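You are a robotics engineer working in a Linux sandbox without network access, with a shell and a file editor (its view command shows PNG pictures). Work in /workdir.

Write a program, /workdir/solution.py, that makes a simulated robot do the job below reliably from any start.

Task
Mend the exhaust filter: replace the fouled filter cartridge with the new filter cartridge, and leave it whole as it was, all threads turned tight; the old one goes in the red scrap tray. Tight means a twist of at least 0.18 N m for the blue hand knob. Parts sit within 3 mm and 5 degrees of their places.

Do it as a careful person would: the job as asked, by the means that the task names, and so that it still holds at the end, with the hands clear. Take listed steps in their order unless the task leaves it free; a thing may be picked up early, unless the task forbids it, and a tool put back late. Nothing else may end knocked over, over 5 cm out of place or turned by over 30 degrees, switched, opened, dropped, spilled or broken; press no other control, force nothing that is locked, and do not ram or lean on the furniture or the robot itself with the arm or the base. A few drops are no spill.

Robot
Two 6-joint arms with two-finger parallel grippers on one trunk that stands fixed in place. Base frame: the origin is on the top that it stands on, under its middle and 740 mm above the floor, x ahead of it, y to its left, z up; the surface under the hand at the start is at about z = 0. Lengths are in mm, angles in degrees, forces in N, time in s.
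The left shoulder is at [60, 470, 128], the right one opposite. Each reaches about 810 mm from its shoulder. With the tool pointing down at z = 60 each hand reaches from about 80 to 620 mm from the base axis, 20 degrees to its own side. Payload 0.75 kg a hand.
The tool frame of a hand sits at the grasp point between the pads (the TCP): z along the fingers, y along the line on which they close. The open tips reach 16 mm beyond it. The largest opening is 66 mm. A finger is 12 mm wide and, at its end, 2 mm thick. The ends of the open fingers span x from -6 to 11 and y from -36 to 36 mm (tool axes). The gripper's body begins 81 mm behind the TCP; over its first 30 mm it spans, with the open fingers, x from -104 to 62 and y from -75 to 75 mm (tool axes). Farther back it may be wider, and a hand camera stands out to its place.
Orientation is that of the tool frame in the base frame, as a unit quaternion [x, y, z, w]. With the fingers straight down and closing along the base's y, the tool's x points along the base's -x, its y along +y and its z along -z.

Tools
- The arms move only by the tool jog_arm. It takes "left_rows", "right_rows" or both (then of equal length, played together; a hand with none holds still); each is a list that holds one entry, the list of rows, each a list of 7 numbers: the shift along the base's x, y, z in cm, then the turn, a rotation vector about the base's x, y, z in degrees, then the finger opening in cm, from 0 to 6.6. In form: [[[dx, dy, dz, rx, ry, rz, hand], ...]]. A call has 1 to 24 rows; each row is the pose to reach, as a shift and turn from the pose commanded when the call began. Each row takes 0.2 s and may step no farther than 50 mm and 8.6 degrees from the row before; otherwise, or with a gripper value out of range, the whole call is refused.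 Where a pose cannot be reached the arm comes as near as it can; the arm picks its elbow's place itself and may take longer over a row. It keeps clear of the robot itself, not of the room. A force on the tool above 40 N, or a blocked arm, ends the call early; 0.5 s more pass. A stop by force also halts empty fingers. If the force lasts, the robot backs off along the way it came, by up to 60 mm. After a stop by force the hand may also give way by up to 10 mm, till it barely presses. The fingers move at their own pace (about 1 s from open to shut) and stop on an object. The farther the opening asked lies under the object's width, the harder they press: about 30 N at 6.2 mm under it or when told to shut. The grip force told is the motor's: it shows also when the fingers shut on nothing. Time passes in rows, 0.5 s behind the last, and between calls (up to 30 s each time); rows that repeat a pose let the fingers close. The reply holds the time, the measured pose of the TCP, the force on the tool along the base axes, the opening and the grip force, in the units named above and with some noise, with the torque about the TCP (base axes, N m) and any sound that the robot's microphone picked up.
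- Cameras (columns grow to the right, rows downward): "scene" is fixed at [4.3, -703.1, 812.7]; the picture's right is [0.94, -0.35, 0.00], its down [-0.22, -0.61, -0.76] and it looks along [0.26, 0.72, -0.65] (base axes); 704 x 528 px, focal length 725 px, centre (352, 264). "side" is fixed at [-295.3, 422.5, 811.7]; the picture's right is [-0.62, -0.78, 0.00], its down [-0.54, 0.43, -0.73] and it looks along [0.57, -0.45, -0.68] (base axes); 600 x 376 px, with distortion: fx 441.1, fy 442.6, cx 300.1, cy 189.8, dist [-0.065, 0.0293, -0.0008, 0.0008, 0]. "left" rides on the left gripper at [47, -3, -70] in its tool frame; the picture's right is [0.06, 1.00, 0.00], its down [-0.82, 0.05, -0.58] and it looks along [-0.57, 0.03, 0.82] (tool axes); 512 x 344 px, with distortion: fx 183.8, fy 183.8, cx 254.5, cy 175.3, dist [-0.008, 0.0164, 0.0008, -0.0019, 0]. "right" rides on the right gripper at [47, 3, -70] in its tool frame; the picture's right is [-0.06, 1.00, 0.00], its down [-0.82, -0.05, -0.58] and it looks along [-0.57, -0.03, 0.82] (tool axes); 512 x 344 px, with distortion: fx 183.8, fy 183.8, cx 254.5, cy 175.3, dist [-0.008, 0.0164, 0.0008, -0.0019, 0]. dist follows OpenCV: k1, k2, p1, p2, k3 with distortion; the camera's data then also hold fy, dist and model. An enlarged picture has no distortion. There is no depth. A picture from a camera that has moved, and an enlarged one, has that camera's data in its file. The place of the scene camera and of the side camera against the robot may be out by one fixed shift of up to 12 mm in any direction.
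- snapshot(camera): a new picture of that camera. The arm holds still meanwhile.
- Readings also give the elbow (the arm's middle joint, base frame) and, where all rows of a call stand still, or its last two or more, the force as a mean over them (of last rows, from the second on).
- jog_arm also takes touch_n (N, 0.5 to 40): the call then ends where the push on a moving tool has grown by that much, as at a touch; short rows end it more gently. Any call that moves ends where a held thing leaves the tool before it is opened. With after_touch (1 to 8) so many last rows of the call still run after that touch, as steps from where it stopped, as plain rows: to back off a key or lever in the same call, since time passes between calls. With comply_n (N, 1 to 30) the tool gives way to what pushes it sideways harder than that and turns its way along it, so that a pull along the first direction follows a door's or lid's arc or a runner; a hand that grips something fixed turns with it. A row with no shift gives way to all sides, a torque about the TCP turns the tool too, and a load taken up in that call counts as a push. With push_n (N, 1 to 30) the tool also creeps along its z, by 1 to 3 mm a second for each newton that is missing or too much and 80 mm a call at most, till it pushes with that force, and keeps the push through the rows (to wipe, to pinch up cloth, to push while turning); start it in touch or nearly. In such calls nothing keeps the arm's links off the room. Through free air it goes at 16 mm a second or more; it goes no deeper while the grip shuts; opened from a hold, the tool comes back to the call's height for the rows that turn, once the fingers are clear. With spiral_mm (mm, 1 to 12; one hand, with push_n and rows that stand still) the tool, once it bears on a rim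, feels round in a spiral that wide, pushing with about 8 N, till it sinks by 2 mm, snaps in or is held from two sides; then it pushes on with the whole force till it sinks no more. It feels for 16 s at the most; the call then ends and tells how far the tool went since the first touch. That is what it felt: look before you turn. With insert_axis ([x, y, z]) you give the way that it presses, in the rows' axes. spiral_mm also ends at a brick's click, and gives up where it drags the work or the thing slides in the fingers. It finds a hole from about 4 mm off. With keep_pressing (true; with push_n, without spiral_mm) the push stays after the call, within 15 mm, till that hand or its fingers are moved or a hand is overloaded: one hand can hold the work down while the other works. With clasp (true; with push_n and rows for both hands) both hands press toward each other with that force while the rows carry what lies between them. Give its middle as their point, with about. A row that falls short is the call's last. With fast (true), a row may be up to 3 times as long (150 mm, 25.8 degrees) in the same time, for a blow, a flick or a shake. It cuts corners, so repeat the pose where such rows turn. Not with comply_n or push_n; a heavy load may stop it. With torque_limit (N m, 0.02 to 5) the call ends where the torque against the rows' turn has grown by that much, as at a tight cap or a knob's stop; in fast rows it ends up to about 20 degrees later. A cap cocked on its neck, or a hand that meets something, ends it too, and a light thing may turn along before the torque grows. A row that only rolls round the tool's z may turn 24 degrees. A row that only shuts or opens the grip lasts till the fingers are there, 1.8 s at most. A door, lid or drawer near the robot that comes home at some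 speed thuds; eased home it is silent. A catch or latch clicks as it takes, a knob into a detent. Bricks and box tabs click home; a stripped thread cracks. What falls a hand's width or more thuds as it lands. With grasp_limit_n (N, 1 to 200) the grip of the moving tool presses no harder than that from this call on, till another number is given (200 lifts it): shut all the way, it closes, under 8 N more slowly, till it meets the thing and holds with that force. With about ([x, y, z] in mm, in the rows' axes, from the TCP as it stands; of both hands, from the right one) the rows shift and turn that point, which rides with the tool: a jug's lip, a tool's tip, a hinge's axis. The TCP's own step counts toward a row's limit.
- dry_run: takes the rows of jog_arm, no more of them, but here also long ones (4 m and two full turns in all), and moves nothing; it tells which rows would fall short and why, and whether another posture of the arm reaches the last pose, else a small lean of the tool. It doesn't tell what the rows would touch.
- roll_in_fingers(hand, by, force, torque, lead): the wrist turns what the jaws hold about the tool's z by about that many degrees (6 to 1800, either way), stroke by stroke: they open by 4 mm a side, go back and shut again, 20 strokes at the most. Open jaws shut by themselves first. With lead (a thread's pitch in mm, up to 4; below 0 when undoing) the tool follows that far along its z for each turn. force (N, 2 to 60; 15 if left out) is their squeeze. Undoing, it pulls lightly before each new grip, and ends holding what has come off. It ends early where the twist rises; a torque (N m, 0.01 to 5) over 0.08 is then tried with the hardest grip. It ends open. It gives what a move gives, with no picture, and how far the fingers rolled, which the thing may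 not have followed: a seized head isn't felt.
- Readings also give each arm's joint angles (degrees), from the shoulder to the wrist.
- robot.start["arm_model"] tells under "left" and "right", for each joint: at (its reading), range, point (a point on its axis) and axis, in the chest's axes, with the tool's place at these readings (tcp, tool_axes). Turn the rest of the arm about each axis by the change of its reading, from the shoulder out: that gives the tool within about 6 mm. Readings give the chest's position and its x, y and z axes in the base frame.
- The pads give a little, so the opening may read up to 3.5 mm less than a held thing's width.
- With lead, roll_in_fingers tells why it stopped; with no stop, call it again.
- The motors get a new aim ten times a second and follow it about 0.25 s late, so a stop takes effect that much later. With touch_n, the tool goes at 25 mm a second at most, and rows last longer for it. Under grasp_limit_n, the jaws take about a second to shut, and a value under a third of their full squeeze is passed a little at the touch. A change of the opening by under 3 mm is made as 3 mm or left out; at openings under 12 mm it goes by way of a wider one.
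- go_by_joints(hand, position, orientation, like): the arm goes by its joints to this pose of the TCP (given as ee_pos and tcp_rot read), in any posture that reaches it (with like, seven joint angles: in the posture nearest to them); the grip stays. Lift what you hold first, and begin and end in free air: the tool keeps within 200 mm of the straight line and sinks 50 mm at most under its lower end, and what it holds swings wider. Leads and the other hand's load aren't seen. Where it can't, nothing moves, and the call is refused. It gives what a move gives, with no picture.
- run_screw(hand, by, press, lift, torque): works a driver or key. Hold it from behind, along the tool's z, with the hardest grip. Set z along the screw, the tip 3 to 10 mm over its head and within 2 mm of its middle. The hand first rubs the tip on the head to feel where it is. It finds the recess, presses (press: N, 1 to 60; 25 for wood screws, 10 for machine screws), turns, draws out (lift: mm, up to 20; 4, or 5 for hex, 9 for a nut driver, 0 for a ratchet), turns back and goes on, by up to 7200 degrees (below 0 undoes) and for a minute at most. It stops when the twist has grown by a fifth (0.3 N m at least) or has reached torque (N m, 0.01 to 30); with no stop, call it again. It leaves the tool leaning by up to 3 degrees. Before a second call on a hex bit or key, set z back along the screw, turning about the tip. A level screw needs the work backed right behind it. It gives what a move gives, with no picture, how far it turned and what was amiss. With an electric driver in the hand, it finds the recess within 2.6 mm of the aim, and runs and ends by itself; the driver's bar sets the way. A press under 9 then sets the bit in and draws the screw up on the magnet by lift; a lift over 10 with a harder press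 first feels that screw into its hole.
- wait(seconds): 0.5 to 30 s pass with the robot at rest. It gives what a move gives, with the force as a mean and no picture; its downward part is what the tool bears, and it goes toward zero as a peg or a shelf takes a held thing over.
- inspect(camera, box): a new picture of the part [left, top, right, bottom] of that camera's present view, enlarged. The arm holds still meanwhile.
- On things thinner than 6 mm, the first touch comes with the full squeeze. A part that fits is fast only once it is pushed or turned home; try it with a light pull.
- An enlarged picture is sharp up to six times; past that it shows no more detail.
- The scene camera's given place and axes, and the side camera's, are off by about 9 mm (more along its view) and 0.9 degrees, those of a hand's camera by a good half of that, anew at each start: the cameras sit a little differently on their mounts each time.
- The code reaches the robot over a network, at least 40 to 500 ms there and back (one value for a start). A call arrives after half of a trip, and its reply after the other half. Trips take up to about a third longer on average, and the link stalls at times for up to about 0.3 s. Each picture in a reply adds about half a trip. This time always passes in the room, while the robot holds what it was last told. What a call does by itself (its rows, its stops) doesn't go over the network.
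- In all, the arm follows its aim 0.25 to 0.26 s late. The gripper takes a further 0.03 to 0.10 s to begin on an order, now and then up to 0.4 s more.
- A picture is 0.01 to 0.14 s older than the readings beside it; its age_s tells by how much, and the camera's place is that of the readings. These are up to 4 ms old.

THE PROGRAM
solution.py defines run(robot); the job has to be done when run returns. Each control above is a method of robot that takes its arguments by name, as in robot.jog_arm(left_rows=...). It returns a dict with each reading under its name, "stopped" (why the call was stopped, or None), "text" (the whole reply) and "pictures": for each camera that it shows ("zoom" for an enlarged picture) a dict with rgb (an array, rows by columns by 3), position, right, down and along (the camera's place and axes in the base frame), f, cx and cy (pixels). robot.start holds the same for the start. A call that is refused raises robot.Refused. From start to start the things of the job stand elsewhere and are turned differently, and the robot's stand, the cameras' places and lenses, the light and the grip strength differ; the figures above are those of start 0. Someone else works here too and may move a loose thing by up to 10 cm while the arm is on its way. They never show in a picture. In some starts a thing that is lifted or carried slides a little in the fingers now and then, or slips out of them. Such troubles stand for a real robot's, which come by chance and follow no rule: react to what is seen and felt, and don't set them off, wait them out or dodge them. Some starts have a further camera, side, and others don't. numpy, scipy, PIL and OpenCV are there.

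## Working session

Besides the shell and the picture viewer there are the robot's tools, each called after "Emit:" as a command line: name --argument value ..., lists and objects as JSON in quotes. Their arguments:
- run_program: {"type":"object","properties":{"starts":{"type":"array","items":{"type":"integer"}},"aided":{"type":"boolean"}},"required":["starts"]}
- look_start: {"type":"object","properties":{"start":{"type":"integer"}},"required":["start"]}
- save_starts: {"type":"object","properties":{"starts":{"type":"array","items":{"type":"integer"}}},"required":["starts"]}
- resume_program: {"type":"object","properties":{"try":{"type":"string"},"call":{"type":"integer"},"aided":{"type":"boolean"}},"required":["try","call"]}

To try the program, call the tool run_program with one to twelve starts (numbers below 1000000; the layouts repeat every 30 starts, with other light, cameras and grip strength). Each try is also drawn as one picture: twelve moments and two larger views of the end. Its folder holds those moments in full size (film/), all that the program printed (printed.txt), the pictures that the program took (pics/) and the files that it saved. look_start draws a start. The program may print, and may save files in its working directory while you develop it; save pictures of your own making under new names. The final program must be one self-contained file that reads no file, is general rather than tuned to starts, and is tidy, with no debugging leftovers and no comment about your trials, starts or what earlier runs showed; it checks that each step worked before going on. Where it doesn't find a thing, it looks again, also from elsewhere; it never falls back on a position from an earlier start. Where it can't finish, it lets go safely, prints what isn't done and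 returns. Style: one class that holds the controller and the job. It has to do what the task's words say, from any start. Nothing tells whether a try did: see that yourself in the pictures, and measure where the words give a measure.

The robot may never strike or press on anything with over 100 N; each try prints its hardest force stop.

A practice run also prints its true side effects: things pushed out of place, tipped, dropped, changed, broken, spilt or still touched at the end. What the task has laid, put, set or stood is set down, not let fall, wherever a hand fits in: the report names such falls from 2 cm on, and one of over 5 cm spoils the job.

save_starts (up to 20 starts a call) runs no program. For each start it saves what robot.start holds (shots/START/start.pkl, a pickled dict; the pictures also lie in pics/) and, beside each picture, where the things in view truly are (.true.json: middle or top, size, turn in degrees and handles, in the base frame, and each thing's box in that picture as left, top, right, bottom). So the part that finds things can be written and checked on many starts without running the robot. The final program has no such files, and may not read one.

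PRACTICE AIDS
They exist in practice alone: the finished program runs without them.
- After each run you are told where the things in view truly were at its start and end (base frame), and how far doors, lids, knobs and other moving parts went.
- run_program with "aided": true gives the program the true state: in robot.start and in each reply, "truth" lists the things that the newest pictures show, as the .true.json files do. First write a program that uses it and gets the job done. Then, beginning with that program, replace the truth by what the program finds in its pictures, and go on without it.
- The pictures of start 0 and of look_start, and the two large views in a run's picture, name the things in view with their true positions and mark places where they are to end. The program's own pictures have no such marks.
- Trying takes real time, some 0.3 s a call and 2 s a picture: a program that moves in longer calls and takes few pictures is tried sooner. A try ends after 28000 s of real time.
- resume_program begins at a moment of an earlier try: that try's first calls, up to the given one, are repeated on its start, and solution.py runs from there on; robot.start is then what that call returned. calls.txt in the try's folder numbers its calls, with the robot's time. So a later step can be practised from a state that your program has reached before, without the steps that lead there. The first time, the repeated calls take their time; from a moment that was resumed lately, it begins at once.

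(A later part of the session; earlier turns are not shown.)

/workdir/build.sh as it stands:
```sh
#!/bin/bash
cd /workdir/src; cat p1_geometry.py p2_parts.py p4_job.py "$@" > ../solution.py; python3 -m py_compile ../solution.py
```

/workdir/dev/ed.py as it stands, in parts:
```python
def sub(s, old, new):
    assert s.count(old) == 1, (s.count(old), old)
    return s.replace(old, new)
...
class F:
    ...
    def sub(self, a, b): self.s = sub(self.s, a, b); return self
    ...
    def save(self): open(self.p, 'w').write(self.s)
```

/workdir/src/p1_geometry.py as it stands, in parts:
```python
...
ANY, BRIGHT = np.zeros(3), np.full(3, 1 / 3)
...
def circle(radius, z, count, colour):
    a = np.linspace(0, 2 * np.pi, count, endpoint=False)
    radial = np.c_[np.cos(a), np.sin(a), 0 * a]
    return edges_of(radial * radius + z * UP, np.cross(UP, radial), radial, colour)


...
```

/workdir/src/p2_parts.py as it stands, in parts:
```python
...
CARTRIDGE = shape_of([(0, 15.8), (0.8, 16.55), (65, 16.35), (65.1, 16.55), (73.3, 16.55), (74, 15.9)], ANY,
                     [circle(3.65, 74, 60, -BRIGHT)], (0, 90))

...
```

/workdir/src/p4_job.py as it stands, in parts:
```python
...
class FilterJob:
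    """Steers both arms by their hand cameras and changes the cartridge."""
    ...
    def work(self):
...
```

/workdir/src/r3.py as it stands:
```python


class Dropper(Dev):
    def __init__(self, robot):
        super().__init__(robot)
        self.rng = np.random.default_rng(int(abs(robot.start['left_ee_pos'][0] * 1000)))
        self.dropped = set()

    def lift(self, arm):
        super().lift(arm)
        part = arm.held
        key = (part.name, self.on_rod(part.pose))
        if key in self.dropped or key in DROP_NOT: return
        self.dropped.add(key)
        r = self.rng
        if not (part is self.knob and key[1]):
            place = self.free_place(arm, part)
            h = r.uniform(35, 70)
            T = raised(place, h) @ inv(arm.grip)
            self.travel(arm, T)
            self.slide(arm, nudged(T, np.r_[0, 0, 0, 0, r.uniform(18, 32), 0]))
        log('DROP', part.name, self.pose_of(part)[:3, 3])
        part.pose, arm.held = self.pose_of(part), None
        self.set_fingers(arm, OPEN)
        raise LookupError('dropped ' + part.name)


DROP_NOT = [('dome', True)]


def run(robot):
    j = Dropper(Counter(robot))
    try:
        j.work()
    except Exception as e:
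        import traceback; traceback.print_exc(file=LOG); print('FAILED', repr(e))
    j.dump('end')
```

```bash
cd /workdir; sed -n 1,450p src/p4_job.py
```

```text
# ------------------------------------------------------------------ the job

PLAY = np.array([0.1, 0.68, 0.42, 0.18, 0.18, 0.15])    # how far each joint's aim leads before it moves
OFFSET_SPREAD = np.array([1.5, 1.5, 1.5, 2.0, 2.0, 2.0])
MOUNT_SPREAD = np.array([3.5, 3.5, 3.5, 0.6, 0.6, 0.6])
OPEN, STROKE = 66.0, 320.0
TRAVEL_HEIGHT, HIGH = 210.0, 305.0    # of the tool: over the filter, and over everything on the table
TWIST_NEEDED, TWIST_AIM = 0.18, 0.36    # N m
SHIFTS = [(0, 0), (0, 0), (1.2, 0), (-0.6, 1), (-0.6, -1), (-1.2, 0), (0.6, -1), (0.6, 1)]


class FilterJob:
    """Steers both arms by their hand cameras and changes the cartridge."""

    def __init__(self, robot):
        self.robot = robot
        self.arms = [self.make_arm("left", 1), self.make_arm("right", -1)]
        self.knob = self.make_part("knob", KNOB, seat=KNOB_SEAT, hold=22, balance=18.5, width=34)
        self.dome = self.make_part("dome", DOME, seat=SEAT, hold=64, balance=60, width=47)
        self.old = self.make_part("fouled cartridge", CARTRIDGE, seat=SEAT, hold=60, balance=55, width=32)
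        self.new = self.make_part("new cartridge", CARTRIDGE, seat=SEAT, hold=60, balance=55, width=32)
        self.parts = [self.knob, self.dome, self.old, self.new]
        self.base = self.tray = None
        self.tight = False
        self.sightings = []
        self.bare = np.zeros(TABLE.shape[:2], bool)
        self.clutter = np.zeros(TABLE.shape[:2])
        self.clutter_field = clearance_field(self.clutter + 1)

    def make_arm(self, name, side):
        start = self.robot.start
        model = start["arm_model"][name]
        points = np.array([*(model["point"][i] for i in (1, 3, 5)), model["tcp"]])
        return Record(name=name, side=side, shoulder=points[0] + start["chest position"],
                      links=norm(np.diff(points, axis=0), axis=1), offsets=np.zeros(6), sag=np.zeros(6),
                      opening=OPEN, held=None)

    @staticmethod
    def make_part(name, shape, seat, hold, balance, width):
        """seat is the height of the part's place. The fingers take it at hold above its foot if it stands,
        else at balance; width is their opening round it, and gape the opening with which they come to it."""
        return Record(name=name, shape=shape, seat=seat, hold=hold, balance=balance, width=width,
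                      gape=min(width + 20, OPEN), pose=None, tried=[])

    # -------------------------------------------------------------- moving

    def wake(self):
        """Learns where the arms stand and where their cameras are said to sit."""
        self.read(self.robot.wait(seconds=0.5))
        for arm in self.arms:
            arm.command = arm_pose(arm, arm.q)
            arm.lens = view_of(self.robot.snapshot(camera=arm.name)["pictures"][arm.name])
            arm.mount = arm.nominal_mount = inv(arm.command) @ arm.lens.pose

    def read(self, reply):
        for arm in self.arms:
            R = Rotation.from_quat(reply[arm.name + "_tcp_rot"]).as_matrix()
            arm.q = arm_joints(arm, frame(reply[arm.name + "_ee_pos"], R))
            arm.width = reply[arm.name + "_gripper_width"]
            arm.force = np.array(reply[arm.name + "_force"])
            arm.twist = -R[:, 2] @ reply[arm.name + "_wrist_torque"]

    @staticmethod
    def tool(arm):
        """Where the tool truly is."""
        return arm_pose(arm, arm.q + arm.offsets)

    def send(self, arm, moves, end, **options):
        """Runs rows of (shift, turn) that end at this pose; False if the call was stopped on the way."""
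        rows = [[*shift / 10, *rotvec, arm.opening / 10] for shift, rotvec in moves]
        reply = self.robot.jog_arm(**{arm.name + "_rows": [np.round(rows, 4).tolist()]}, **options)
        self.read(reply)
        stopped = reply["stopped"] or ""
        short = f"{arm.name} hand out of reach" in reply["text"]
        arm.command = arm_pose(arm, arm.q) if stopped else arm_pose(arm, arm.q + arm.sag) if short else end
        if arm.held and "left the tool" in stopped:
            raise LookupError(f"the {arm.held.name} has slipped")
        return not stopped and not short

    def jog(self, arm, aims):
        """Sends the motors through these poses, with more between any that lie too far apart."""
        poses = []
        for last, aim in zip([arm.command, *aims], aims):
            way = change_to(last, aim)
            count = int(max(norm(way[:3]) / 48, norm(way[3:]) / 8.4)) + 1
            poses += [nudged(last, way * (i + 1) / count) for i in range(count)]
        for chunk in np.array_split(poses, -(-len(poses) // 24)):
            back = inv(arm.command[:3, :3])
            moves = [((T - arm.command)[:3, 3], turn_of(T[:3, :3] @ back)) for T in chunk]
            if not self.send(arm, moves, chunk[-1]):
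                return False
        return True

    def roll(self, arm, angle, pace=22, **options):
        """Turns the last joint alone, by up to pace degrees a row."""
        angles = np.linspace(0, angle, int(np.ceil(abs(angle) / pace)) + 1)[1:]
        moves = [(np.zeros(3), a * arm.command[:3, 2]) for a in angles]
        return self.send(arm, moves, arm.command @ upright((0, 0, 0), angle), **options)

    def set_fingers(self, arm, opening):
        arm.opening = opening
        self.jog(arm, [arm.command] * 2)

    def follow(self, arm, path, free=True):
        """Takes the tool through these poses, each joint's aim leading by its play.

        What the aims still lead by at the end of a move through free air is put down to sag.
        """
        slack = np.clip((arm_joints(arm, arm.command) - arm.q - arm.sag) / PLAY, -1, 1)
        q, aims = arm.q, []
        for goal in [arm_joints(arm, T) - arm.offsets for T in path]:
            slack = np.clip(slack + (goal - q) / 0.06, -1, 1)
            aims.append(arm_pose(arm, goal + arm.sag + slack * PLAY))
            q = goal
        done = self.jog(arm, aims)
        if done and free:
            lead = arm_joints(arm, arm.command) - arm.q
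            arm.sag = np.clip(np.clip(arm.sag, lead - PLAY, lead + PLAY), -1.5, 1.5)
        return done

    def slide(self, arm, goal, pace=14, free=True):
        """Moves the tool straight to the goal, by up to pace mm a row."""
        begin = self.tool(arm)
        way = change_to(begin, goal)
        shares = eased(max(norm(way[:3]) / pace, norm(way[3:]) / 5))
        return self.follow(arm, [nudged(begin, share * way) for share in shares], free)

    def settle(self, arm, goal, point=(0, 0, 0), across=1.0, along=2.5, tries=6, pace=14):
        """Moves to the goal and corrects till this point of the tool frame is near enough to it."""
        self.slide(arm, goal, pace)
        for _ in range(tries):
            miss = change_to(goal, self.tool(arm), point)
            if norm(miss[:2]) < across and abs(miss[2]) < along and norm(miss[3:5]) < max(0.7, across / 2):
                return True
            short = arm_joints(arm, goal) - arm.offsets - arm.q
            begun = arm.q
            self.slide(arm, goal)
            stuck = (np.abs(arm.q - begun) < 0.4 * np.abs(short)) & (np.abs(short) > 0.12)
            arm.sag = arm.sag + 0.6 * stuck * np.clip(short, -0.5, 0.5)
        return False

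    def press(self, arm, goal, depth, pace=4):
        """Aims this far below the goal (above it, if negative); by how much the tool falls short."""
        aim = raised(goal, -depth)
        self.slide(arm, aim, pace, free=False)
        return abs(self.tool(arm)[2, 3] - aim[2, 3])

    def ease(self, arm):
        """Takes the strain off the arm where it stands."""
        self.jog(arm, [arm_pose(arm, arm.q + arm.sag)] * 2)

    def travel(self, arm, goal):
        """Moves up, over everything on the table, and down to the goal."""
        self.rest(self.arms[arm is self.arms[0]])
        self.swing(arm, goal)

    def swing(self, arm, goal):
        for least in (self.safe_height(arm), HIGH):
            height = next((z for z in np.arange(least, HIGH, 24) if self.clears(self.arc(arm, goal, z))), HIGH)
            if self.tool(arm)[2, 3] < height - 12:
                self.slide(arm, raised(self.tool(arm), height - self.tool(arm)[2, 3]), 20)
            if self.follow(arm, self.arc(arm, goal, height)):
                if goal[2, 3] < height:
                    self.slide(arm, goal, 20)
                return
        raise RuntimeError(f"the {arm.name} arm's way is blocked")

    def arc(self, arm, goal, height):
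        """The way that the joints take the tool to over the goal, no lower than the height."""
        begin, end = (raised(T, max(0, height - spare - T[2, 3])) for T, spare in ((self.tool(arm), 12), (goal, 0)))
        first, last = arm_joints(arm, begin), arm_joints(arm, end)
        samples = [arm_pose(arm, q) for q in np.linspace(first, last, 9)]
        steps = np.array([change_to(a, b) for a, b in zip(samples, samples[1:])])
        length = 8 * max(norm(steps[:, :3], axis=1).max() / 30, norm(steps[:, 3:], axis=1).max() / 6.5)
        path = [(arm_pose(arm, first + s * (last - first)), begin[2, 3] + s * (end[2, 3] - begin[2, 3]))
                for s in eased(length)]
        return [raised(T, max(0, z - T[2, 3])) for T, z in path]

    def clears(self, path):
        points = np.vstack([hand_points(OPEN), [0, 0, 65]])
        return all(clearance(self.clutter_field, put(T, points)) > 8 for T in path)

    @staticmethod
    def safe_height(arm):
        return max(TRAVEL_HEIGHT, ROD_TIP + 16 + arm.held.hold) if arm.held else TRAVEL_HEIGHT

    def rest(self, arm):
        home = pointing([230, 400 * arm.side, HIGH])
        if norm(self.tool(arm)[:3, 3] - home[:3, 3]) > 50:
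            self.swing(arm, home)

    # -------------------------------------------------------------- looking

    def look(self, arm, points=None):
        """A picture from the arm's camera, enlarged round these points if any are given."""
        if points is None:
            view = view_of(self.robot.snapshot(camera=arm.name)["pictures"][arm.name])
        else:
            arm.lens.pose = self.tool(arm) @ arm.mount
            pixels, size = project(arm.lens, points), arm.lens.size
            box = size * np.clip(np.max(np.ptp(pixels, axis=0) / size), 1 / 5, 1)
            corner = np.clip((pixels.min(0) + pixels.max(0) - box) / 2, 0, size - box)
            reply = self.robot.inspect(camera=arm.name, box=np.rint([*corner, *corner + box]).astype(int).tolist())
            view = view_of(reply["pictures"]["zoom"])
        view.arm, view.q = arm, arm_joints(arm, view.pose @ inv(arm.nominal_mount))
        arm.q = view.q
        view.pose = self.camera_of(view)
        if not arm.held:
            for side in (-1, 1):
                blank(view, put(self.tool(arm), finger_corners(side, arm.width, 6)))
        return view

    @staticmethod
    def camera_of(view):
        return arm_pose(view.arm, view.q + view.arm.offsets) @ view.arm.mount

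    def pose_of(self, part):
        holder = next((arm for arm in self.arms if arm.held is part), None)
        return self.tool(holder) @ holder.grip if holder else part.pose

    def hiders(self, subject):
        """The (shape, pose) pairs that may stand between a camera and the subject."""
        known = [(part.shape, self.pose_of(part)) for part in self.parts
                 if part is not subject and part.pose is not None]
        return known + [(CUP, self.base)] if self.base is not None else known

    def sight(self, arm, part, span=10):
        """Looks at a part where it is thought to be; its fitted pose, or None if it isn't there."""
        prior, others = self.pose_of(part), self.hiders(part)
        if self.on_rod(prior) and part is not self.knob:
            others.append((BASE, self.base))
        view = self.look(arm, surround(part.shape, prior, span + 3))
        steady = arm.held is not part and lean_of(prior) < 10
        spread = (4, 4, 3, 1, 1, 20) if steady else (3, 3, 4, 3, 3, 20)
        choices = [[raised(prior, rise) for rise in (-4, 0, 4)]]
        if arm.held is part:
            choices.append([self.tool(arm) @ frame([0, 0, slide], turn([0, swing, 0])) @ arm.grip
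                            for slide in (-14, -7, 0, 7, 14) for swing in (-24, -16, -8, 0, 8, 16, 24)])
        for priors in choices:
            seen = match(view, part.shape, turned(part.shape, priors), span, spread, others)
            if seen.support > 0.5 and seen.shown > 0.4:
                return seen.pose
        return None

    def sight_loose(self, arm, part, spot):
        """Looks closely at a spot of the table; the part's pose if it rests there in any way, else None."""
        shape = part.shape
        view = self.look(arm, surround(shape, upright(spot), 12 + shape.length / 4))
        best, pose = 0.5, None
        for lean, first in [(lean, first) for lean in shape.leans for first in ((0, 180) if lean % 180 else (0,))]:
            priors = turned(shape, rests(shape, spot, lean, np.arange(first, first + 180, 900 / shape.length)))
            seen = match(view, shape, priors, 16, (4, 4, 3, 6, 6, 20) if lean % 180 else (4, 4, 3, 1, 1, 20),
                         self.hiders(part))
            merit = seen.support * min(1, seen.shown / 0.8) - abs(lowest(shape, seen.pose) - 1) / 50
            if merit > best and (shape is not CARTRIDGE or is_brown(view, seen.pose) == (part is self.old)):
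                best, pose = merit, seen.pose
            if lean == 0 and best > 0.72:
                break
        return pose

    # -------------------------------------------------------------- getting to know the place

    def survey(self):
        views = []
        for y in (190, 110, 270):
            for arm in self.arms:
                for x in (320, 200, 80):
                    self.travel(arm, pointing([x, y * arm.side, 320]))
                    views.append(self.look(arm))
            if self.find_filter(views):
                break
        else:
            raise RuntimeError("the filter was not found")
        for view in views:
            view.pose = self.camera_of(view)
        self.find_tray(views)
        self.locate(self.new, views)
        self.map_table(views)

    def knob_places(self, views):
        """Where blue spots of the knob's size would lie if they were the filter's knob, likeliest first."""
        spots = []
        for view in views:
            blue = (tint(cv2.GaussianBlur(view.rgb, (0, 0), 0.8), BLUE) > 0.55).astype(np.uint8)
            _, _, stats, centres = cv2.connectedComponentsWithStats(blue)
            for area, centre in zip(stats[1:, cv2.CC_STAT_AREA], centres[1:]):
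                place = point_at(view, centre, KNOB_SEAT + 18)
                size = area / (np.pi * (17 * scale_at(view, place)) ** 2)
                if 0.5 < size < 2 and 80 < place[0] < 450 and abs(place[1]) < 350:
                    spots.append(place * (1, 1, 0))
        places = []
        while spots:
            near = max((norm(np.array(spots) - spot, axis=1) < 35 for spot in spots), key=np.sum)
            places.append(np.mean(np.array(spots)[near], axis=0))
            spots = list(np.array(spots)[~near])
        return places

    def nearest_arm(self, point):
        return min(self.arms, key=lambda arm: norm(point - arm.shoulder))

    @staticmethod
    def watch_pose(arm, point, height=HIGH, roll=None):
        """A pose at this height that points the tool at the point.

        The camera looks along the base's x unless the last joint is given a roll.
        """
        heading = np.degrees(np.arctan2(*(point - arm.shoulder)[1::-1]))
        for tilt in range(0, 60, 5):
            pose = pointing(point, heading, tilt) @ frame([0, 0, (point[2] - height) / np.cos(np.radians(tilt))])
            if reach_margin(arm, pose) > 5:
                break
        return pose @ upright((0, 0, 0), heading if roll is None else roll * arm.side)

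    def find_filter(self, views):
        """Finds the filter and, from its look in many pictures, how the arms' readings are out."""
        def sighted(arm, height, roll):
            self.travel(arm, self.watch_pose(arm, put(self.base, 70 * UP), height, roll))
            corners = [surround(BASE, self.base, 25 if self.sightings else 35), surround(KNOB, self.knob.pose, 15)]
            return self.sight_filter(self.look(arm, np.vstack(corners)))

        for place in self.knob_places(views)[:3]:
            self.place_filter(upright(place))
            near = self.nearest_arm(place)
            if any(sighted(near, HIGH, roll) for roll in (0, 90)):
                for arm in (near, self.arms[near is self.arms[0]]):
                    for roll in (-60, 50, 160):
                        sighted(arm, 240, roll)
                for view in views:
                    self.sight_filter(view)
                return True
        return False

    def place_filter(self, base):
        self.base = base
        for part in (self.knob, self.dome, self.old):
            part.pose = raised(base, part.seat)

    def sight_filter(self, view):
        """Fits the shut filter's knob and plate in the view and takes them into the calibration."""
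        view.pose = self.camera_of(view)
        knobs = turned(KNOB, [raised(self.knob.pose, rise) for rise in (-12, 0, 12)])
        knob = match(view, KNOB, knobs, 30, (8, 8, 8, 3, 3, 20))
        if knob.support < 0.5:
            return False
        shift = frame(put(knob.pose, KNOB.middle) - put(self.knob.pose, KNOB.middle))
        yaws = range(-6, 7, 3) if self.sightings else range(-90, 90, 5)
        plates = [shift @ self.base @ upright((0, 0, 0), yaw) for yaw in yaws]
        others = [(shape, shift @ pose) for shape, pose in self.hiders(None)]
        plate = match(view, BASE, plates, 16, (8, 8, 8, 3, 3, 4), others)
        if plate.support < 0.6:
            return False
        if not self.sightings:
            self.base = upright(self.base[:3, 3], yaw_of(plate.pose))
        for seen, shape, seat, radius, loose in ((knob, KNOB, KNOB_SEAT, 17, 1e4), (plate, BASE, 0, 60, 0.02)):
            ray = put(seen.pose, shape.middle) - view.pose[:3, 3]
            depth = 0.4 * ray / scale_at(view, put(seen.pose, shape.middle)) / radius
            doubt = inv(seen.weight + 1e-4 * np.eye(6)) + np.diag([0.09, 0.09, 0.09, loose, loose, loose])
            doubt[:3, :3] += np.outer(depth, depth)
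            self.sightings.append(Record(view=view, pose=inv(view.pose) @ seen.pose, seat=seat, pivot=shape.middle,
                                         whiten=np.linalg.cholesky(inv(doubt)).T))
        self.calibrate()
        return True

    def calibrate(self):
        """Solves for the joints' offsets, the cameras' mounts and the filter's place."""
        spread = np.tile(np.r_[OFFSET_SPREAD, MOUNT_SPREAD], 2)

        def misses(x):
            for arm, own in zip(self.arms, x[3:].reshape(2, 12)):
                arm.offsets, arm.mount = own[:6], nudged(arm.nominal_mount, own[6:])
            self.place_filter(upright([*x[:2], 0], x[2]))
            rows = [s.whiten @ change_to(self.camera_of(s.view) @ s.pose, raised(self.base, s.seat), s.pivot)
                    for s in self.sightings]
            return np.concatenate([*(row / (1 + row @ row / 16) ** 0.25 for row in rows), x[3:] / spread])

        guess = [self.base[:2, 3], [yaw_of(self.base)]]
        for arm in self.arms:
            guess += [arm.offsets, change_to(arm.nominal_mount, arm.mount)]
        misses(least_squares(misses, np.concatenate(guess), method="lm", max_nfev=400).x)

    def map_table(self, views):
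        """Works out which cells of the table are bare, and what height to allow for over the others."""
        bare, taken = np.zeros((2, *TABLE.shape[:2]))
        for view in views:
            plain, black = bare_pixels(view)
            bare += top_view(view, plain)
            taken += top_view(view, ~plain & ~black, others=self.hiders(None))
        self.bare = ndimage.binary_closing(bare > 2 * taken, iterations=2)
        known = (distances_from(self.base[:3, 3]) < 75) | (distances_from(self.new.pose[:3, 3]) < 50) | \
            (beyond(self.tray, TRAY_SIZE, TABLE) < 30) | (distances_from(np.zeros(3)) < 80)
        self.clutter = clutter_heights(~self.bare & ~known & ((taken > 0) | (TABLE[..., 0] > 300)))
        self.clutter_field = clearance_field(np.maximum(self.clutter, 1))

    def find_tray(self, views=()):
        """Finds the scrap tray in the views or, failing that, by looking from several sides."""
        seen = tray_in(views)
        for shift in ((0, -120), (0, -120), (-90, -60), (90, -120), (0, 60), (-90, 60), (90, 60), (0, -350)):
            if seen.unlike < 0.22:
                break
            near = next(T for T in (seen.pose, self.tray, frame([250, 250, 0])) if T is not None)[:3, 3]
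            arm = self.nearest_arm(near)
            self.travel(arm, self.watch_pose(arm, near + (*shift, 0)))
            seen = tray_in([self.look(arm)])
        if seen.unlike > 0.35:
            raise RuntimeError("the scrap tray was not found")
        self.tray = seen.pose

    def has_room(self, spot):
        """Whether a part could be at this spot without being inside the mast, the filter or another thing."""
        taken = [put(part.pose, part.shape.middle) for part in self.parts if part.pose is not None]
        return beyond(self.base, (40, 110), spot) > 10 and norm(spot) > 45 and \
            clearance(self.clutter_field, spot[None] + 130 * UP) > 0 and all(norm((spot - t)[:2]) > 25 for t in taken)

    def find_on_rod(self, part):
        arm = self.nearest_arm(self.base[:3, 3])
        self.travel(arm, self.watch_pose(arm, put(self.base, 70 * UP), 240))
        for rise in (2, 14, 27):
            part.pose = raised(self.seat_of(part), rise)
            part.pose = self.sight(arm, part, span=6)
            if part.pose is not None and self.on_rod(part.pose):
                return True
        part.pose = None
        return False

    def locate(self, part, views=()):
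        """Finds a part: on the rod, where it last was or the views suggest, or by looking all over the table."""
        last = self.base[:3, 3] if part.pose is None else put(part.pose, part.shape.middle) * (1, 1, 0)
        if part.pose is not None and norm(last - self.base[:3, 3]) < 60 and self.find_on_rod(part):
            return
        part.pose = None
        likely = guesses(views, part.shape, 0, np.array([200, 0, 0]), 380, self.hiders(part))
        likely = [spot for spot in likely if self.has_room(spot)][:2] or [last]
        spots = [np.array([x, y, 0]) for x in (20, 170, 320) for y in (-380, -230, -80, 70, 220, 370)]
        for spot in likely + sorted(spots, key=lambda spot: norm(spot - likely[0])):
            arm = self.nearest_arm(spot)
            self.travel(arm, self.watch_pose(arm, spot))
            view = self.look(arm)
            for lean in (0,) if part is self.knob else (0, 90):
                places = guesses([view], part.shape, lean, spot, 170, self.hiders(part))
                for place in [place for place in places if self.has_room(place)][:2]:
                    part.pose = self.sight_loose(arm, part, place)
                    if part.pose is not None:
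                        return
        raise RuntimeError(f"the {part.name} was not found")

    # -------------------------------------------------------------- planning

    def obstacles(self, but):
```

```bash
cd /workdir; sed -n 450,880p src/p4_job.py; cat L; cat dev/ed.py
```

```text
    def obstacles(self, but):
        """The clearance field of everything but this part."""
        heights = self.clutter.copy()
        mast, rod = distances_from(np.zeros(3)), distances_from(self.base[:3, 3])
        columns = [*((distances_from(arm.shoulder) < 100, 330) for arm in self.arms),
                   (mast < 47, 50), (mast < 36, 110), (beyond(frame([-60, 0, 0]), (150, 44), TABLE) < 0, 330),
                   (np.abs(beyond(self.tray, TRAY_SIZE, TABLE) + 2) < 5, TRAY_RIM),
                   (beyond(self.base, (28, 123), TABLE) < 0, 42), (rod < 30, RIM), (rod < 5, ROD_TIP)]
        for part in self.parts:
            if part is not but and part.pose is not None:
                corners = surround(part.shape, part.pose, 0)
                middle = put(part.pose, part.shape.middle)
                columns.append((distances_from(middle) < norm((corners - middle)[:, :2], axis=1).max(),
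                                corners[:, 2].max()))
        for cells, height in columns:
            heights[cells] = np.maximum(heights[cells], height)
        return clearance_field(heights)

    def on_rod(self, pose):
        return norm((pose - self.base)[:2, 3]) < 8 and pose[2, 3] > SEAT - 10

    def floor_at(self, point):
        """The height of what a thing at this point rests on."""
        return TRAY_FLOOR * (beyond(self.tray, TRAY_SIZE, point) < 0 or beyond(self.base, (67, 123), point) < 0)

    def hold_pose(self, part, yaw, tilt):
        """A tool pose that holds the resting part with the fingertips off the table.

        For a part that lies, yaw counts from its heading.
        """
        point = put(part.pose, (part.hold if stands(part.pose) else part.balance) * UP)
        tool = pointing(point, yaw + lies(part.pose) * heading_of(part.pose), tilt)
        back = UP - tool[:3, 2]
        return frame(back / back[2] * max(0, self.floor_at(point) + 3 - put(tool, hand_points(0)[:4])[:, 2].min())) @ tool

    def tool_cost(self, arm, part, tool, field):
        """How awkward it is to bring the hand down to this pose; infinite if it can't be done."""
        points = put(tool, hand_points(part.gape))
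        top = max(TRAVEL_HEIGHT, ROD_TIP + 16 + part.hold) - tool[2, 3]
        reach = min(reach_margin(arm, tool), reach_margin(arm, raised(tool, top)))
        room = np.inf if field is None else min(clearance(field, points), clearance(field, wrist_line(arm, tool)) - 50)
        if reach < 0 or room < 3 or points[:4, 2].min() < -3 or points[12:, 2].min() < 6:
            return np.inf
        facing = np.degrees(np.arctan2(tool[1, 1], -tool[0, 1])) - 90
        return max(0, 12 - reach) + max(0, 30 - room) + 6 * max(0, 10 - room) + abs(wrap(facing)) / 25

    def best_pose(self, arm, part, grip, place, field):
        """The cost and the pose of the held part at the place, spun to suit the arm best."""
        if not self.on_rod(place):
            poses = [spun(place, yaw) for yaw in range(0, 360, 15)]
            costs = [self.tool_cost(arm, part, pose @ inv(grip), field) for pose in poses]
        elif part is self.knob:
            poses = [upright(place[:3, 3], yaw_of(self.knob_tool(arm, place, -STROKE / 2) @ grip))]
            askew = lean_of(grip) < 173 or norm(put(grip, part.hold * UP)[:2]) > 4.5
            costs = [np.inf if askew else self.tool_cost(arm, part, poses[0] @ inv(grip), None)]
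        else:
            poses = [spun(place, yaw) for yaw in range(0, 360, 15)]
            costs = [self.tool_cost(arm, part, pose @ inv(grip), None) + 30 * (part is self.dome and i > 0)
                     for i, pose in enumerate(poses)]
        return min(costs), poses[int(np.argmin(costs))]

    def onward_cost(self, arm, part, grip, place, field):
        """How awkward it will be to bring the part, held this way, to the place; a stop on the way counts much."""
        cost = self.best_pose(arm, part, grip, place, field)[0] if place is not None and stands(part.pose) else np.inf
        for lean in part.shape.leans:
            if cost == np.inf:
                aside = laid(part.shape, grip, np.array([250, 200 * arm.side, 0]), lean)
                cost = self.best_pose(arm, part, grip, aside, None)[0] + tilt_cost(lean_of(aside @ inv(grip)) - 180)
                cost += 3 * lean + 100 * (place is not None)
        return cost

    def plan_pick(self, part, place):
        """The arm, the yaw and the tilt with which to take the part, so that it can go on to the place."""
        field = self.obstacles(part)
        yaws = (0, 180) if lies(part.pose) else range(-180, 180, 15)
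        plans = []
        for tilt in range(0, 41, 8) if stands(part.pose) else range(-48, 49, 6):
            for arm in self.arms:
                costs = [self.tool_cost(arm, part, self.hold_pose(part, yaw, tilt), None if self.on_rod(part.pose) else field)
                         for yaw in yaws]
                plans += [(costs[i] + tilt_cost(tilt) + 8 * part.tried.count((arm.name, yaws[i])), arm, yaws[i], tilt)
                          for i in np.argsort(costs)[:4]]
        least, best = np.inf, None
        for cost, arm, yaw, tilt in sorted(plans, key=lambda plan: plan[0]):
            if cost < least:
                cost += self.onward_cost(arm, part, inv(self.hold_pose(part, yaw, tilt)) @ part.pose, place, field)
                least, best = (cost, (arm, yaw, tilt)) if cost < least else (least, best)
        if best is None:
            raise RuntimeError(f"no hand can take the {part.name} where it is")
        return best

    def free_place(self, arm, part):
        """A pose on bare table near the filter, as upright as may be, at which the held part can be left."""
        field = self.obstacles(part)
        room = np.minimum(ndimage.distance_transform_edt(self.bare) * CELL, field[..., 0])
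        for lean in part.shape.leans:
            cost = distances_from(self.base[:3, 3]) + 4 * np.maximum(0, 100 - room) + \
                np.maximum(0, distances_from(arm.shoulder) - 420) + np.maximum(0, 130 - TABLE[..., 0])
            cost[room < 45] = np.inf
            places = []
            while len(places) < 30 and np.isfinite(cost.min()) and all(awkward > 15 for awkward, _ in places):
                spot = TABLE[np.unravel_index(np.argmin(cost), cost.shape)]
                places.append(self.best_pose(arm, part, arm.grip, laid(part.shape, arm.grip, spot, lean), field))
                cost[distances_from(spot) < 35] = np.inf
            awkward, pose = min(places, key=lambda place: place[0], default=(np.inf, None))
            if awkward < 60:
                return pose
        raise RuntimeError(f"there is no room to set the {part.name} down")

    # -------------------------------------------------------------- handling

    def pick(self, part, place):
        """Takes the part in a way that suits the place it will go to, and lifts it; gives the arm."""
        arm, yaw, tilt = self.plan_pick(part, place)
        part.tried.append((arm.name, yaw))
        tool = self.hold_pose(part, yaw, tilt)
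        above = surround(part.shape, part.pose, 0)[:, 2].max() - tool[2, 3] + 20
        arm.opening = part.gape
        self.travel(arm, raised(tool, above + 40))
        for rise in (above + 6, 0):
            self.take_in(arm, part)
            self.settle(arm, raised(self.hold_pose(part, yaw, tilt), rise), across=1.5, tries=3)
        self.grasp(arm, part)
        part.tried.clear()
        self.lift(arm)
        return arm

    def take_in(self, arm, part):
        """Checks that a resting part is where it is thought to be, and notes just where."""
        seen = self.sight(arm, part)
        if seen is None or not self.on_rod(seen) and abs(lowest(part.shape, seen) - self.floor_at(seen[:3, 3])) > 8:
            raise LookupError(f"the {part.name} is not where it was")
        part.pose = upright(seen[:3, 3], yaw_of(part.pose)) if stands(seen) else seen

    def grasp(self, arm, part):
        self.set_fingers(arm, 0)
        if abs(arm.width - part.width) > 5:
            self.set_fingers(arm, part.gape)
            raise LookupError(f"the {part.name} is not between the fingers")
        arm.held, arm.grip = part, inv(self.tool(arm)) @ part.pose

    def lift(self, arm):
        tool = self.tool(arm)
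        self.slide(arm, raised(tool, self.safe_height(arm) - tool[2, 3]), 9, free=False)
        self.check_grip(arm)

    def check_grip(self, arm):
        """Sees how the held part sits in the fingers."""
        part = arm.held
        if arm.width < part.width - 8:
            raise LookupError(f"the {part.name} has slipped")
        seen = self.sight(arm, part, span=7)
        if seen is not None:
            arm.grip = inv(self.tool(arm)) @ seen @ upright((0, 0, 0), -yaw_of(inv(self.pose_of(part)) @ seen))

    def release(self, arm):
        """Lets go of the held part and draws the hand back over it."""
        part = arm.held
        self.ease(arm)
        part.pose, arm.held = self.pose_of(part), None
        self.set_fingers(arm, part.gape)
        top = surround(part.shape, part.pose, 0)[:, 2].max()
        self.slide(arm, raised(self.tool(arm), top + 55 - self.tool(arm)[2, 3]))

    def set_down(self, arm, place):
        """Puts the held part at the place and lets go once it rests there; False if something is in the way."""
        part = arm.held
        self.travel(arm, raised(place, 50) @ inv(arm.grip))
        self.check_grip(arm)
        tool = place @ inv(arm.grip)
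        self.settle(arm, raised(tool, 45), across=4, along=4, tries=2)
        free = arm.force[2]
        if self.press(arm, tool, -10, pace=7) > 10 or arm.force[2] > free + 14:
            self.lift(arm)
            return False
        free = arm.force[2]
        for depth in (2, 6, 10):
            if self.press(arm, tool, depth) > 4 or arm.force[2] > free + 11:
                break
        self.release(arm)
        part.pose = frame([*part.pose[:2, 3], place[2, 3]], place[:3, :3])
        self.take_in(arm, part)
        return True

    def set_aside(self, arm):
        for _ in range(4):
            place = self.free_place(arm, arm.held)
            if self.set_down(arm, place):
                return
            self.bare &= distances_from(place[:3, 3]) > 50
        raise RuntimeError(f"the {arm.held.name} could not be set down")

    def scrap(self, arm):
        """Stands the held part in the scrap tray, in its middle if that is free."""
        part = arm.held
        for x in (0, 0, 30, -30):
            self.find_tray()
            place = self.tray @ frame([x, 0, TRAY_FLOOR])
            if self.set_down(arm, self.best_pose(arm, part, arm.grip, place, self.obstacles(part))[1]):
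                return self.find_tray()
        raise RuntimeError(f"the {part.name} could not be set down in the tray")

    def in_tray(self, part):
        middle = put(part.pose, part.shape.middle)
        return beyond(self.tray, TRAY_SIZE, middle) < -10 and lowest(part.shape, part.pose) < 14

    def seated(self, part):
        return self.on_rod(part.pose) and part.pose[2, 3] < part.seat + 2.8

    def seat_of(self, part):
        return raised(self.base, part.seat)

    def sight_base(self, arm):
        """How the filter's base lies as this arm sees it from where it is now."""
        view = self.look(arm, surround(BASE, self.base, 10))
        seen = match(view, BASE, [self.base], 6, (2, 2, 2, 0.5, 0.5, 1), self.hiders(None))
        return seen.pose if seen.support > 0.5 else self.base

    def line_up(self, arm):
        """Holds the part just over the rod; gives the pose at which it would be seated."""
        part = arm.held
        seat = self.best_pose(arm, part, arm.grip, self.seat_of(part), None)[1]
        over = raised(seat, ROD_TIP + 12 - part.seat) @ inv(arm.grip)
        aside = max((frame(over[:3, 1] * step) @ over for step in (-45, 45)), key=lambda T: reach_margin(arm, T))
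        self.travel(arm, aside)
        seat = self.sight_base(arm) @ inv(self.base) @ seat
        self.slide(arm, over)
        self.check_grip(arm)
        self.settle(arm, raised(seat, ROD_TIP + 7 - part.seat) @ inv(arm.grip), arm.grip[:3, 3], 1.0, 3)
        return seat

    def thread(self, arm):
        """Lowers the held cartridge or dome over the rod onto its seat."""
        part = arm.held
        seat = self.line_up(arm)
        length = part.shape.length
        before = raised(seat, ROD_TIP - length + 13 - part.seat)
        self.slide(arm, before @ inv(arm.grip), 6, free=False)
        for shift in SHIFTS:
            self.check_grip(arm)
            self.settle(arm, frame([*shift, 0]) @ before @ inv(arm.grip), put(arm.grip, length * UP), 0.7, 3)
            self.press(arm, frame([*shift, 0]) @ seat @ inv(arm.grip), 0.01 if part is self.dome else -16)
            if self.pose_of(part)[2, 3] < ROD_TIP - length - 3:
                self.press(arm, seat @ inv(arm.grip), 5)
                self.check_grip(arm)
                if self.pose_of(part)[2, 3] < part.seat + 2.8:
                    self.release(arm)
                    part.pose = seat
                    return
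            self.slide(arm, before @ inv(arm.grip), 6, free=False)
        raise RuntimeError(f"the {part.name} would not go onto the rod")

    # -------------------------------------------------------------- the knob

    def knob_tool(self, arm, pose, roll):
        """The tool pose that holds the knob at its pose, at this angle of the last joint."""
        q = arm_joints(arm, pointing(put(pose, self.knob.hold * UP)))
        return arm_pose(arm, [*q[:5], roll])

    def comes_off(self, arm):
        """Pulls lightly at the held knob; True if it is seen to rise with the hand."""
        tool = self.tool(arm)
        for pull in (8, 13, 18):
            self.press(arm, tool, -pull)
            rise = self.tool(arm)[2, 3] - tool[2, 3]
            if rise > 5 or arm.force[2] < -13:
                break
        if rise > 2:
            self.check_grip(arm)
            if self.pose_of(self.knob)[2, 3] > THREAD_TOP + 1.8:
                return True
        self.ease(arm)
        return False

    def take_knob(self, arm, roll):
        """Takes a fresh hold of the knob on the rod, with the last joint at this angle."""
        arm.opening = self.knob.gape
        if arm.held:
            arm.held = None
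            self.set_fingers(arm, self.knob.gape)
            self.roll(arm, roll - arm.q[5] - arm.offsets[5])
        else:
            self.travel(arm, raised(self.knob_tool(arm, self.knob.pose, roll), 40))
        self.settle(arm, self.knob_tool(arm, self.knob.pose, roll), across=1.2, along=2, tries=4)
        self.grasp(arm, self.knob)

    def turn_knob(self, arm, angle, pace=22, **options):
        """Turns the held knob clockwise by this angle and keeps count of its height."""
        begun = arm.q[5]
        done = self.roll(arm, angle, pace, **options)
        self.knob.pose = raised(self.knob.pose, (begun - arm.q[5]) * PITCH / 360)
        return done

    def unscrew(self):
        """Turns the knob off the rod and lifts it; gives the arm."""
        arm = self.nearest_arm(self.base[:3, 3])
        for _ in range(16):
            self.take_knob(arm, STROKE / 2)
            self.turn_knob(arm, -STROKE)
            if self.knob.pose[2, 3] > KNOB_SEAT + 3 and self.comes_off(arm):
                self.lift(arm)
                return arm
        raise RuntimeError("the knob would not come off")

    def start_thread(self, arm):
        """Sets the held knob on the rod and turns it till the thread holds it."""
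        for shift in SHIFTS:
            seat = frame([*shift, 0]) @ self.line_up(arm)
            tool = raised(seat, THREAD_TOP - KNOB_SEAT) @ inv(arm.grip)
            self.settle(arm, raised(tool, 8), arm.grip[:3, 3], 0.7, 2)
            self.press(arm, tool, 5)
            self.roll(arm, STROKE, 15)
            self.ease(arm)
            if not self.comes_off(arm):
                self.knob.pose = raised(self.base, THREAD_TOP - PITCH * STROKE / 360)
                return
        raise RuntimeError("the knob's thread would not take")

    def screw(self, arm):
        """Starts the held knob on the rod, runs it down and tightens it."""
        self.start_thread(arm)
        while self.knob.pose[2, 3] > KNOB_SEAT + 1.8 * PITCH:
            self.take_knob(arm, -STROKE / 2)
            self.turn_knob(arm, STROKE)
        self.tighten(arm)

    def run_down(self, arm, running):
        """Turns the held knob slowly for one stroke and notes the twists; True once it bears on the dome."""
        while arm.q[5] < 100:
            if not self.turn_knob(arm, 60, 4, torque_limit=0.12) or running and arm.twist > np.median(running) + 0.15:
                return True
            running.append(arm.twist)
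        return False

    def tighten(self, arm):
        """Turns the knob on the rod till the twist, less what it took running free, is well over the need."""
        running = []
        for _ in range(12):
            self.take_knob(arm, -STROKE / 2)
            if self.knob.pose[2, 3] > KNOB_SEAT + 4:
                self.press(arm, self.tool(arm), 4)
            if not self.run_down(arm, running):
                continue
            free, twist = np.median(running or [0.1]), 0.0
            for _ in range(16):
                if twist < TWIST_AIM and arm.q[5] < 165:
                    self.turn_knob(arm, 3, 3)
                    twist = max(twist, arm.twist - free)
            if twist > TWIST_NEEDED + 0.08:
                self.release(arm)
                self.take_in(arm, self.knob)
                self.tight = True
                return
        raise RuntimeError("the knob would not come tight")

    # -------------------------------------------------------------- the job

    def recover(self, part):
        """After a slip or a miss: frees the hands and finds the part again."""
        for arm in self.arms:
            if arm.held:
                part.pose, arm.held = self.pose_of(part), None
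                self.set_fingers(arm, part.gape)
            arm.opening = OPEN
        self.locate(part)

    def carry(self, part, place, finish):
        """Takes the part and has finish put it at the place; if the hold doesn't suit that, it is set aside."""
        arm = self.pick(part, place)
        if stands(part.pose) and self.best_pose(arm, part, arm.grip, place, None)[0] < np.inf:
            finish(arm)
        else:
            self.set_aside(arm)

    def persist(self, part, step, done):
        """Repeats a step with this part till it is done, finding the part again whenever it is lost."""
        for _ in range(12):
            try:
                step()
            except LookupError:
                self.recover(part)
            if done(part):
                return
        raise RuntimeError(f"the {part.name} could not be brought to its place")

    def refit_knob(self):
        if self.on_rod(self.knob.pose):
            self.tighten(self.nearest_arm(self.base[:3, 3]))
        else:
            self.carry(self.knob, self.seat_of(self.knob), self.screw)

    def steps(self):
        """The job in its order: what to do, with which part, how, and how to tell that it is done."""
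        knob, dome, old, new = self.parts

        def off(part):
            return not self.on_rod(part.pose)

        return [
            ("take the knob off", knob, lambda: self.set_aside(self.unscrew()), off),
            ("take the dome off", dome, lambda: self.set_aside(self.pick(dome, None)), off),
            ("put the fouled cartridge in the tray", old,
             lambda: self.carry(old, raised(self.tray, TRAY_FLOOR), self.scrap), self.in_tray),
            ("fit the new cartridge", new, lambda: self.carry(new, self.seat_of(new), self.thread), self.seated),
            ("fit the dome", dome, lambda: self.carry(dome, self.seat_of(dome), self.thread), self.seated),
            ("screw the knob tight", knob, self.refit_knob, lambda _: self.tight)]

    def withdraw(self):
        """Sets down whatever a hand still holds and takes both hands clear."""
        for arm in self.arms:
            with suppress(LookupError, RuntimeError, self.robot.Refused):
                if arm.held is self.knob and self.on_rod(self.knob.pose) and self.pose_of(self.knob)[2, 3] < ROD_TIP:
                    self.release(arm)
                elif arm.held:
                    self.set_aside(arm)
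            with suppress(LookupError, RuntimeError, self.robot.Refused):
                self.rest(arm)

    def work(self):
        todo = self.steps()
        self.wake()
        try:
            self.survey()
            while todo:
                self.persist(*todo[0][1:])
                del todo[0]
            print("The cartridge is changed and the knob is tight.")
        except (RuntimeError, self.robot.Refused) as trouble:
            print(f"Stopped because {trouble}. Not done: {', '.join(step[0] for step in todo)}.")
        self.withdraw()
#!/bin/bash
cut -c1-160 /workdir/runs/$1/log.txt | grep -v '^    [a-z~ ]\|^  File'
def sub(s, old, new):
    assert s.count(old) == 1, (s.count(old), old)
    return s.replace(old, new)
def between(s, a, b, new):
    i = s.index(a); j = s.index(b, i) if b else len(s)
    return s[:i] + new + s[j:]
class F:
    def __init__(self, name): self.p = '/workdir/src/' + name; self.s = open(self.p).read()
    def sub(self, a, b): self.s = sub(self.s, a, b); return self
    def between(self, a, b, c): self.s = between(self.s, a, b, c); return self
    def save(self): open(self.p, 'w').write(self.s)
```

```bash
cd /workdir; cat > src/p5_run.py <<'EOF'


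def run(robot):
    FilterJob(robot).work()
EOF
python3 - <<'EOF'
import sys; sys.path.insert(0,'dev')
from ed import F
F('p2_parts.py').sub("[circle(3.65, 74, 60, -BRIGHT)], (0, 90))","[circle(3.65, 74, 60, -BRIGHT), circle(16.6, 9, 70, ANY), circle(16.6, 65, 70, ANY)], (0, 90))").save()
F('r3.py').sub("DROP_NOT = [('dome', True)]","DROP_NOT = [('dome', True), ('knob', True)]").sub("if not (part is self.knob and key[1]):","if True:").save()
EOF
./build.sh d1.py r3.py; ls runs | tail -20
```

```text
021_start35
021_start37
021_start38
021_start39
021_start40
021_start41
021_start42
021_start43
021_start44
021_start45
021_start46
022_start37
022_start39
022_start44
022_start45
023_start0
023_start16
023_start2
023_start5
024_start5
```

Emit:
run_program --starts '[5,16,47,48]'

```text
start 5: the program ran to its end; ended at 1034 s after 431 calls; force stops 0; side effects: none; picture: runs/025_start5/film.png
truly, at the start (base frame, mm): new filter cartridge middle [338.0, -181.0, 37.0], turned -145.0 degrees; steel filter dome middle [285.0, -120.0, 92.0], turned -90.0 degrees; blue hand knob middle [285.0, -120.0, 150.0], turned -90.0 degrees; scrap top [305.0, 165.0, 4.0], turned -90.0 degrees; red scrap tray middle [305.0, 165.0, 18.0], turned -90.0 degrees; filter leaflet middle [550.0, -90.0, 133.0], turned -84.0 degrees
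truly, at the end (base frame, mm): new filter cartridge middle [285.0, -120.0, 83.0], turned 107.0 degrees; steel filter dome middle [355.0, -321.0, 24.0], turned -87.0 degrees; blue hand knob middle [145.0, -142.0, 13.0], turned 67.0 degrees; fouled filter cartridge middle [304.0, 168.0, 41.0], turned -134.0 degrees; scrap top [305.0, 165.0, 4.0], turned -90.0 degrees; red scrap tray middle [305.0, 165.0, 18.0], turned -90.0 degrees
solution.py:330: RuntimeWarning: Mean of empty slice.
  return Record(rows=rows[seen], at=at[seen], across=across[seen], even=even[seen], shown=seen[even].mean())
  ret = ret.dtype.type(ret / rcount)
> the fouled cartridge is not where it was
> the new cartridge has slipped
Stopped because no hand can take the dome where it is. Not done: fit the dome, screw the knob tight.

start 16: the program ran to its end; ended at 1256 s after 633 calls; force stops 0; side effects: none; picture: runs/025_start16/film.png
truly, at the start (base frame, mm): new filter cartridge middle [341.0, -216.0, 37.0], turned -114.0 degrees; steel filter dome middle [285.0, -70.0, 92.0], turned -90.0 degrees; blue hand knob middle [285.0, -70.0, 150.0], turned -90.0 degrees; scrap top [305.0, 215.0, 4.0], turned -90.0 degrees; red scrap tray middle [305.0, 215.0, 18.0], turned -90.0 degrees; filter leaflet middle [530.0, -148.0, 133.0], turned -105.0 degrees
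truly, at the end (base frame, mm): new filter cartridge middle [285.0, -70.0, 83.0], turned -149.0 degrees; steel filter dome middle [285.0, -71.0, 92.0], turned -91.0 degrees; blue hand knob middle [285.0, -70.0, 150.0], turned -38.0 degrees; fouled filter cartridge middle [301.0, 222.0, 41.0], turned -44.0 degrees; scrap top [305.0, 215.0, 4.0], turned -90.0 degrees; red scrap tray middle [305.0, 215.0, 18.0], turned -90.0 degrees
> the new cartridge is not where it was
The cartridge is changed and the knob is tight.

start 47: the program ran to its end; ended at 509 s after 244 calls; force stops 0; side effects: none; picture: runs/025_start47/film.png
truly, at the start (base frame, mm): new filter cartridge middle [299.0, 7.0, 37.0], turned 23.0 degrees; steel filter dome middle [185.0, -70.0, 92.0], turned -90.0 degrees; blue hand knob middle [185.0, -70.0, 150.0], turned -90.0 degrees; scrap top [205.0, 215.0, 4.0], turned -90.0 degrees; red scrap tray middle [205.0, 215.0, 18.0], turned -90.0 degrees; filter leaflet middle [505.0, -158.0, 133.0], turned -102.0 degrees
truly, at the end (base frame, mm): 
Stopped because no hand can take the new cartridge where it is. Not done: fit the new cartridge, fit the dome, screw the knob tight.

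start 48: the program ran to its end; ended at 1460 s after 677 calls; force stops 0; side effects: none; picture: runs/025_start48/film.png
truly, at the start (base frame, mm): new filter cartridge middle [287.0, -157.0, 37.0], turned -67.0 degrees; steel filter dome middle [285.0, -20.0, 92.0], turned -90.0 degrees; blue hand knob middle [285.0, -20.0, 150.0], turned -90.0 degrees; scrap top [305.0, 265.0, 4.0], turned -90.0 degrees; red scrap tray middle [305.0, 265.0, 18.0], turned -90.0 degrees; filter leaflet middle [539.0, -7.0, 133.0], turned -92.0 degrees
truly, at the end (base frame, mm): new filter cartridge middle [285.0, -20.0, 83.0], turned -89.0 degrees; steel filter dome middle [285.0, -20.0, 92.0], turned 31.0 degrees; blue hand knob middle [103.0, 104.0, 14.0], turned 43.0 degrees; fouled filter cartridge middle [304.0, 269.0, 41.0], turned -106.0 degrees; scrap top [305.0, 265.0, 4.0], turned -90.0 degrees; red scrap tray middle [305.0, 265.0, 18.0], turned -90.0 degrees
solution.py:330: RuntimeWarning: Mean of empty slice.
  return Record(rows=rows[seen], at=at[seen], across=across[seen], even=even[seen], shown=seen[even].mean())
  ret = ret.dtype.type(ret / rcount)
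> the fouled cartridge is not where it was
> the dome is not where it was
> the dome is not where it was
> the knob is not where it was
> the knob has slipped
> the knob has slipped
Stopped because the knob could not be brought to its place. Not done: screw the knob tight.
```

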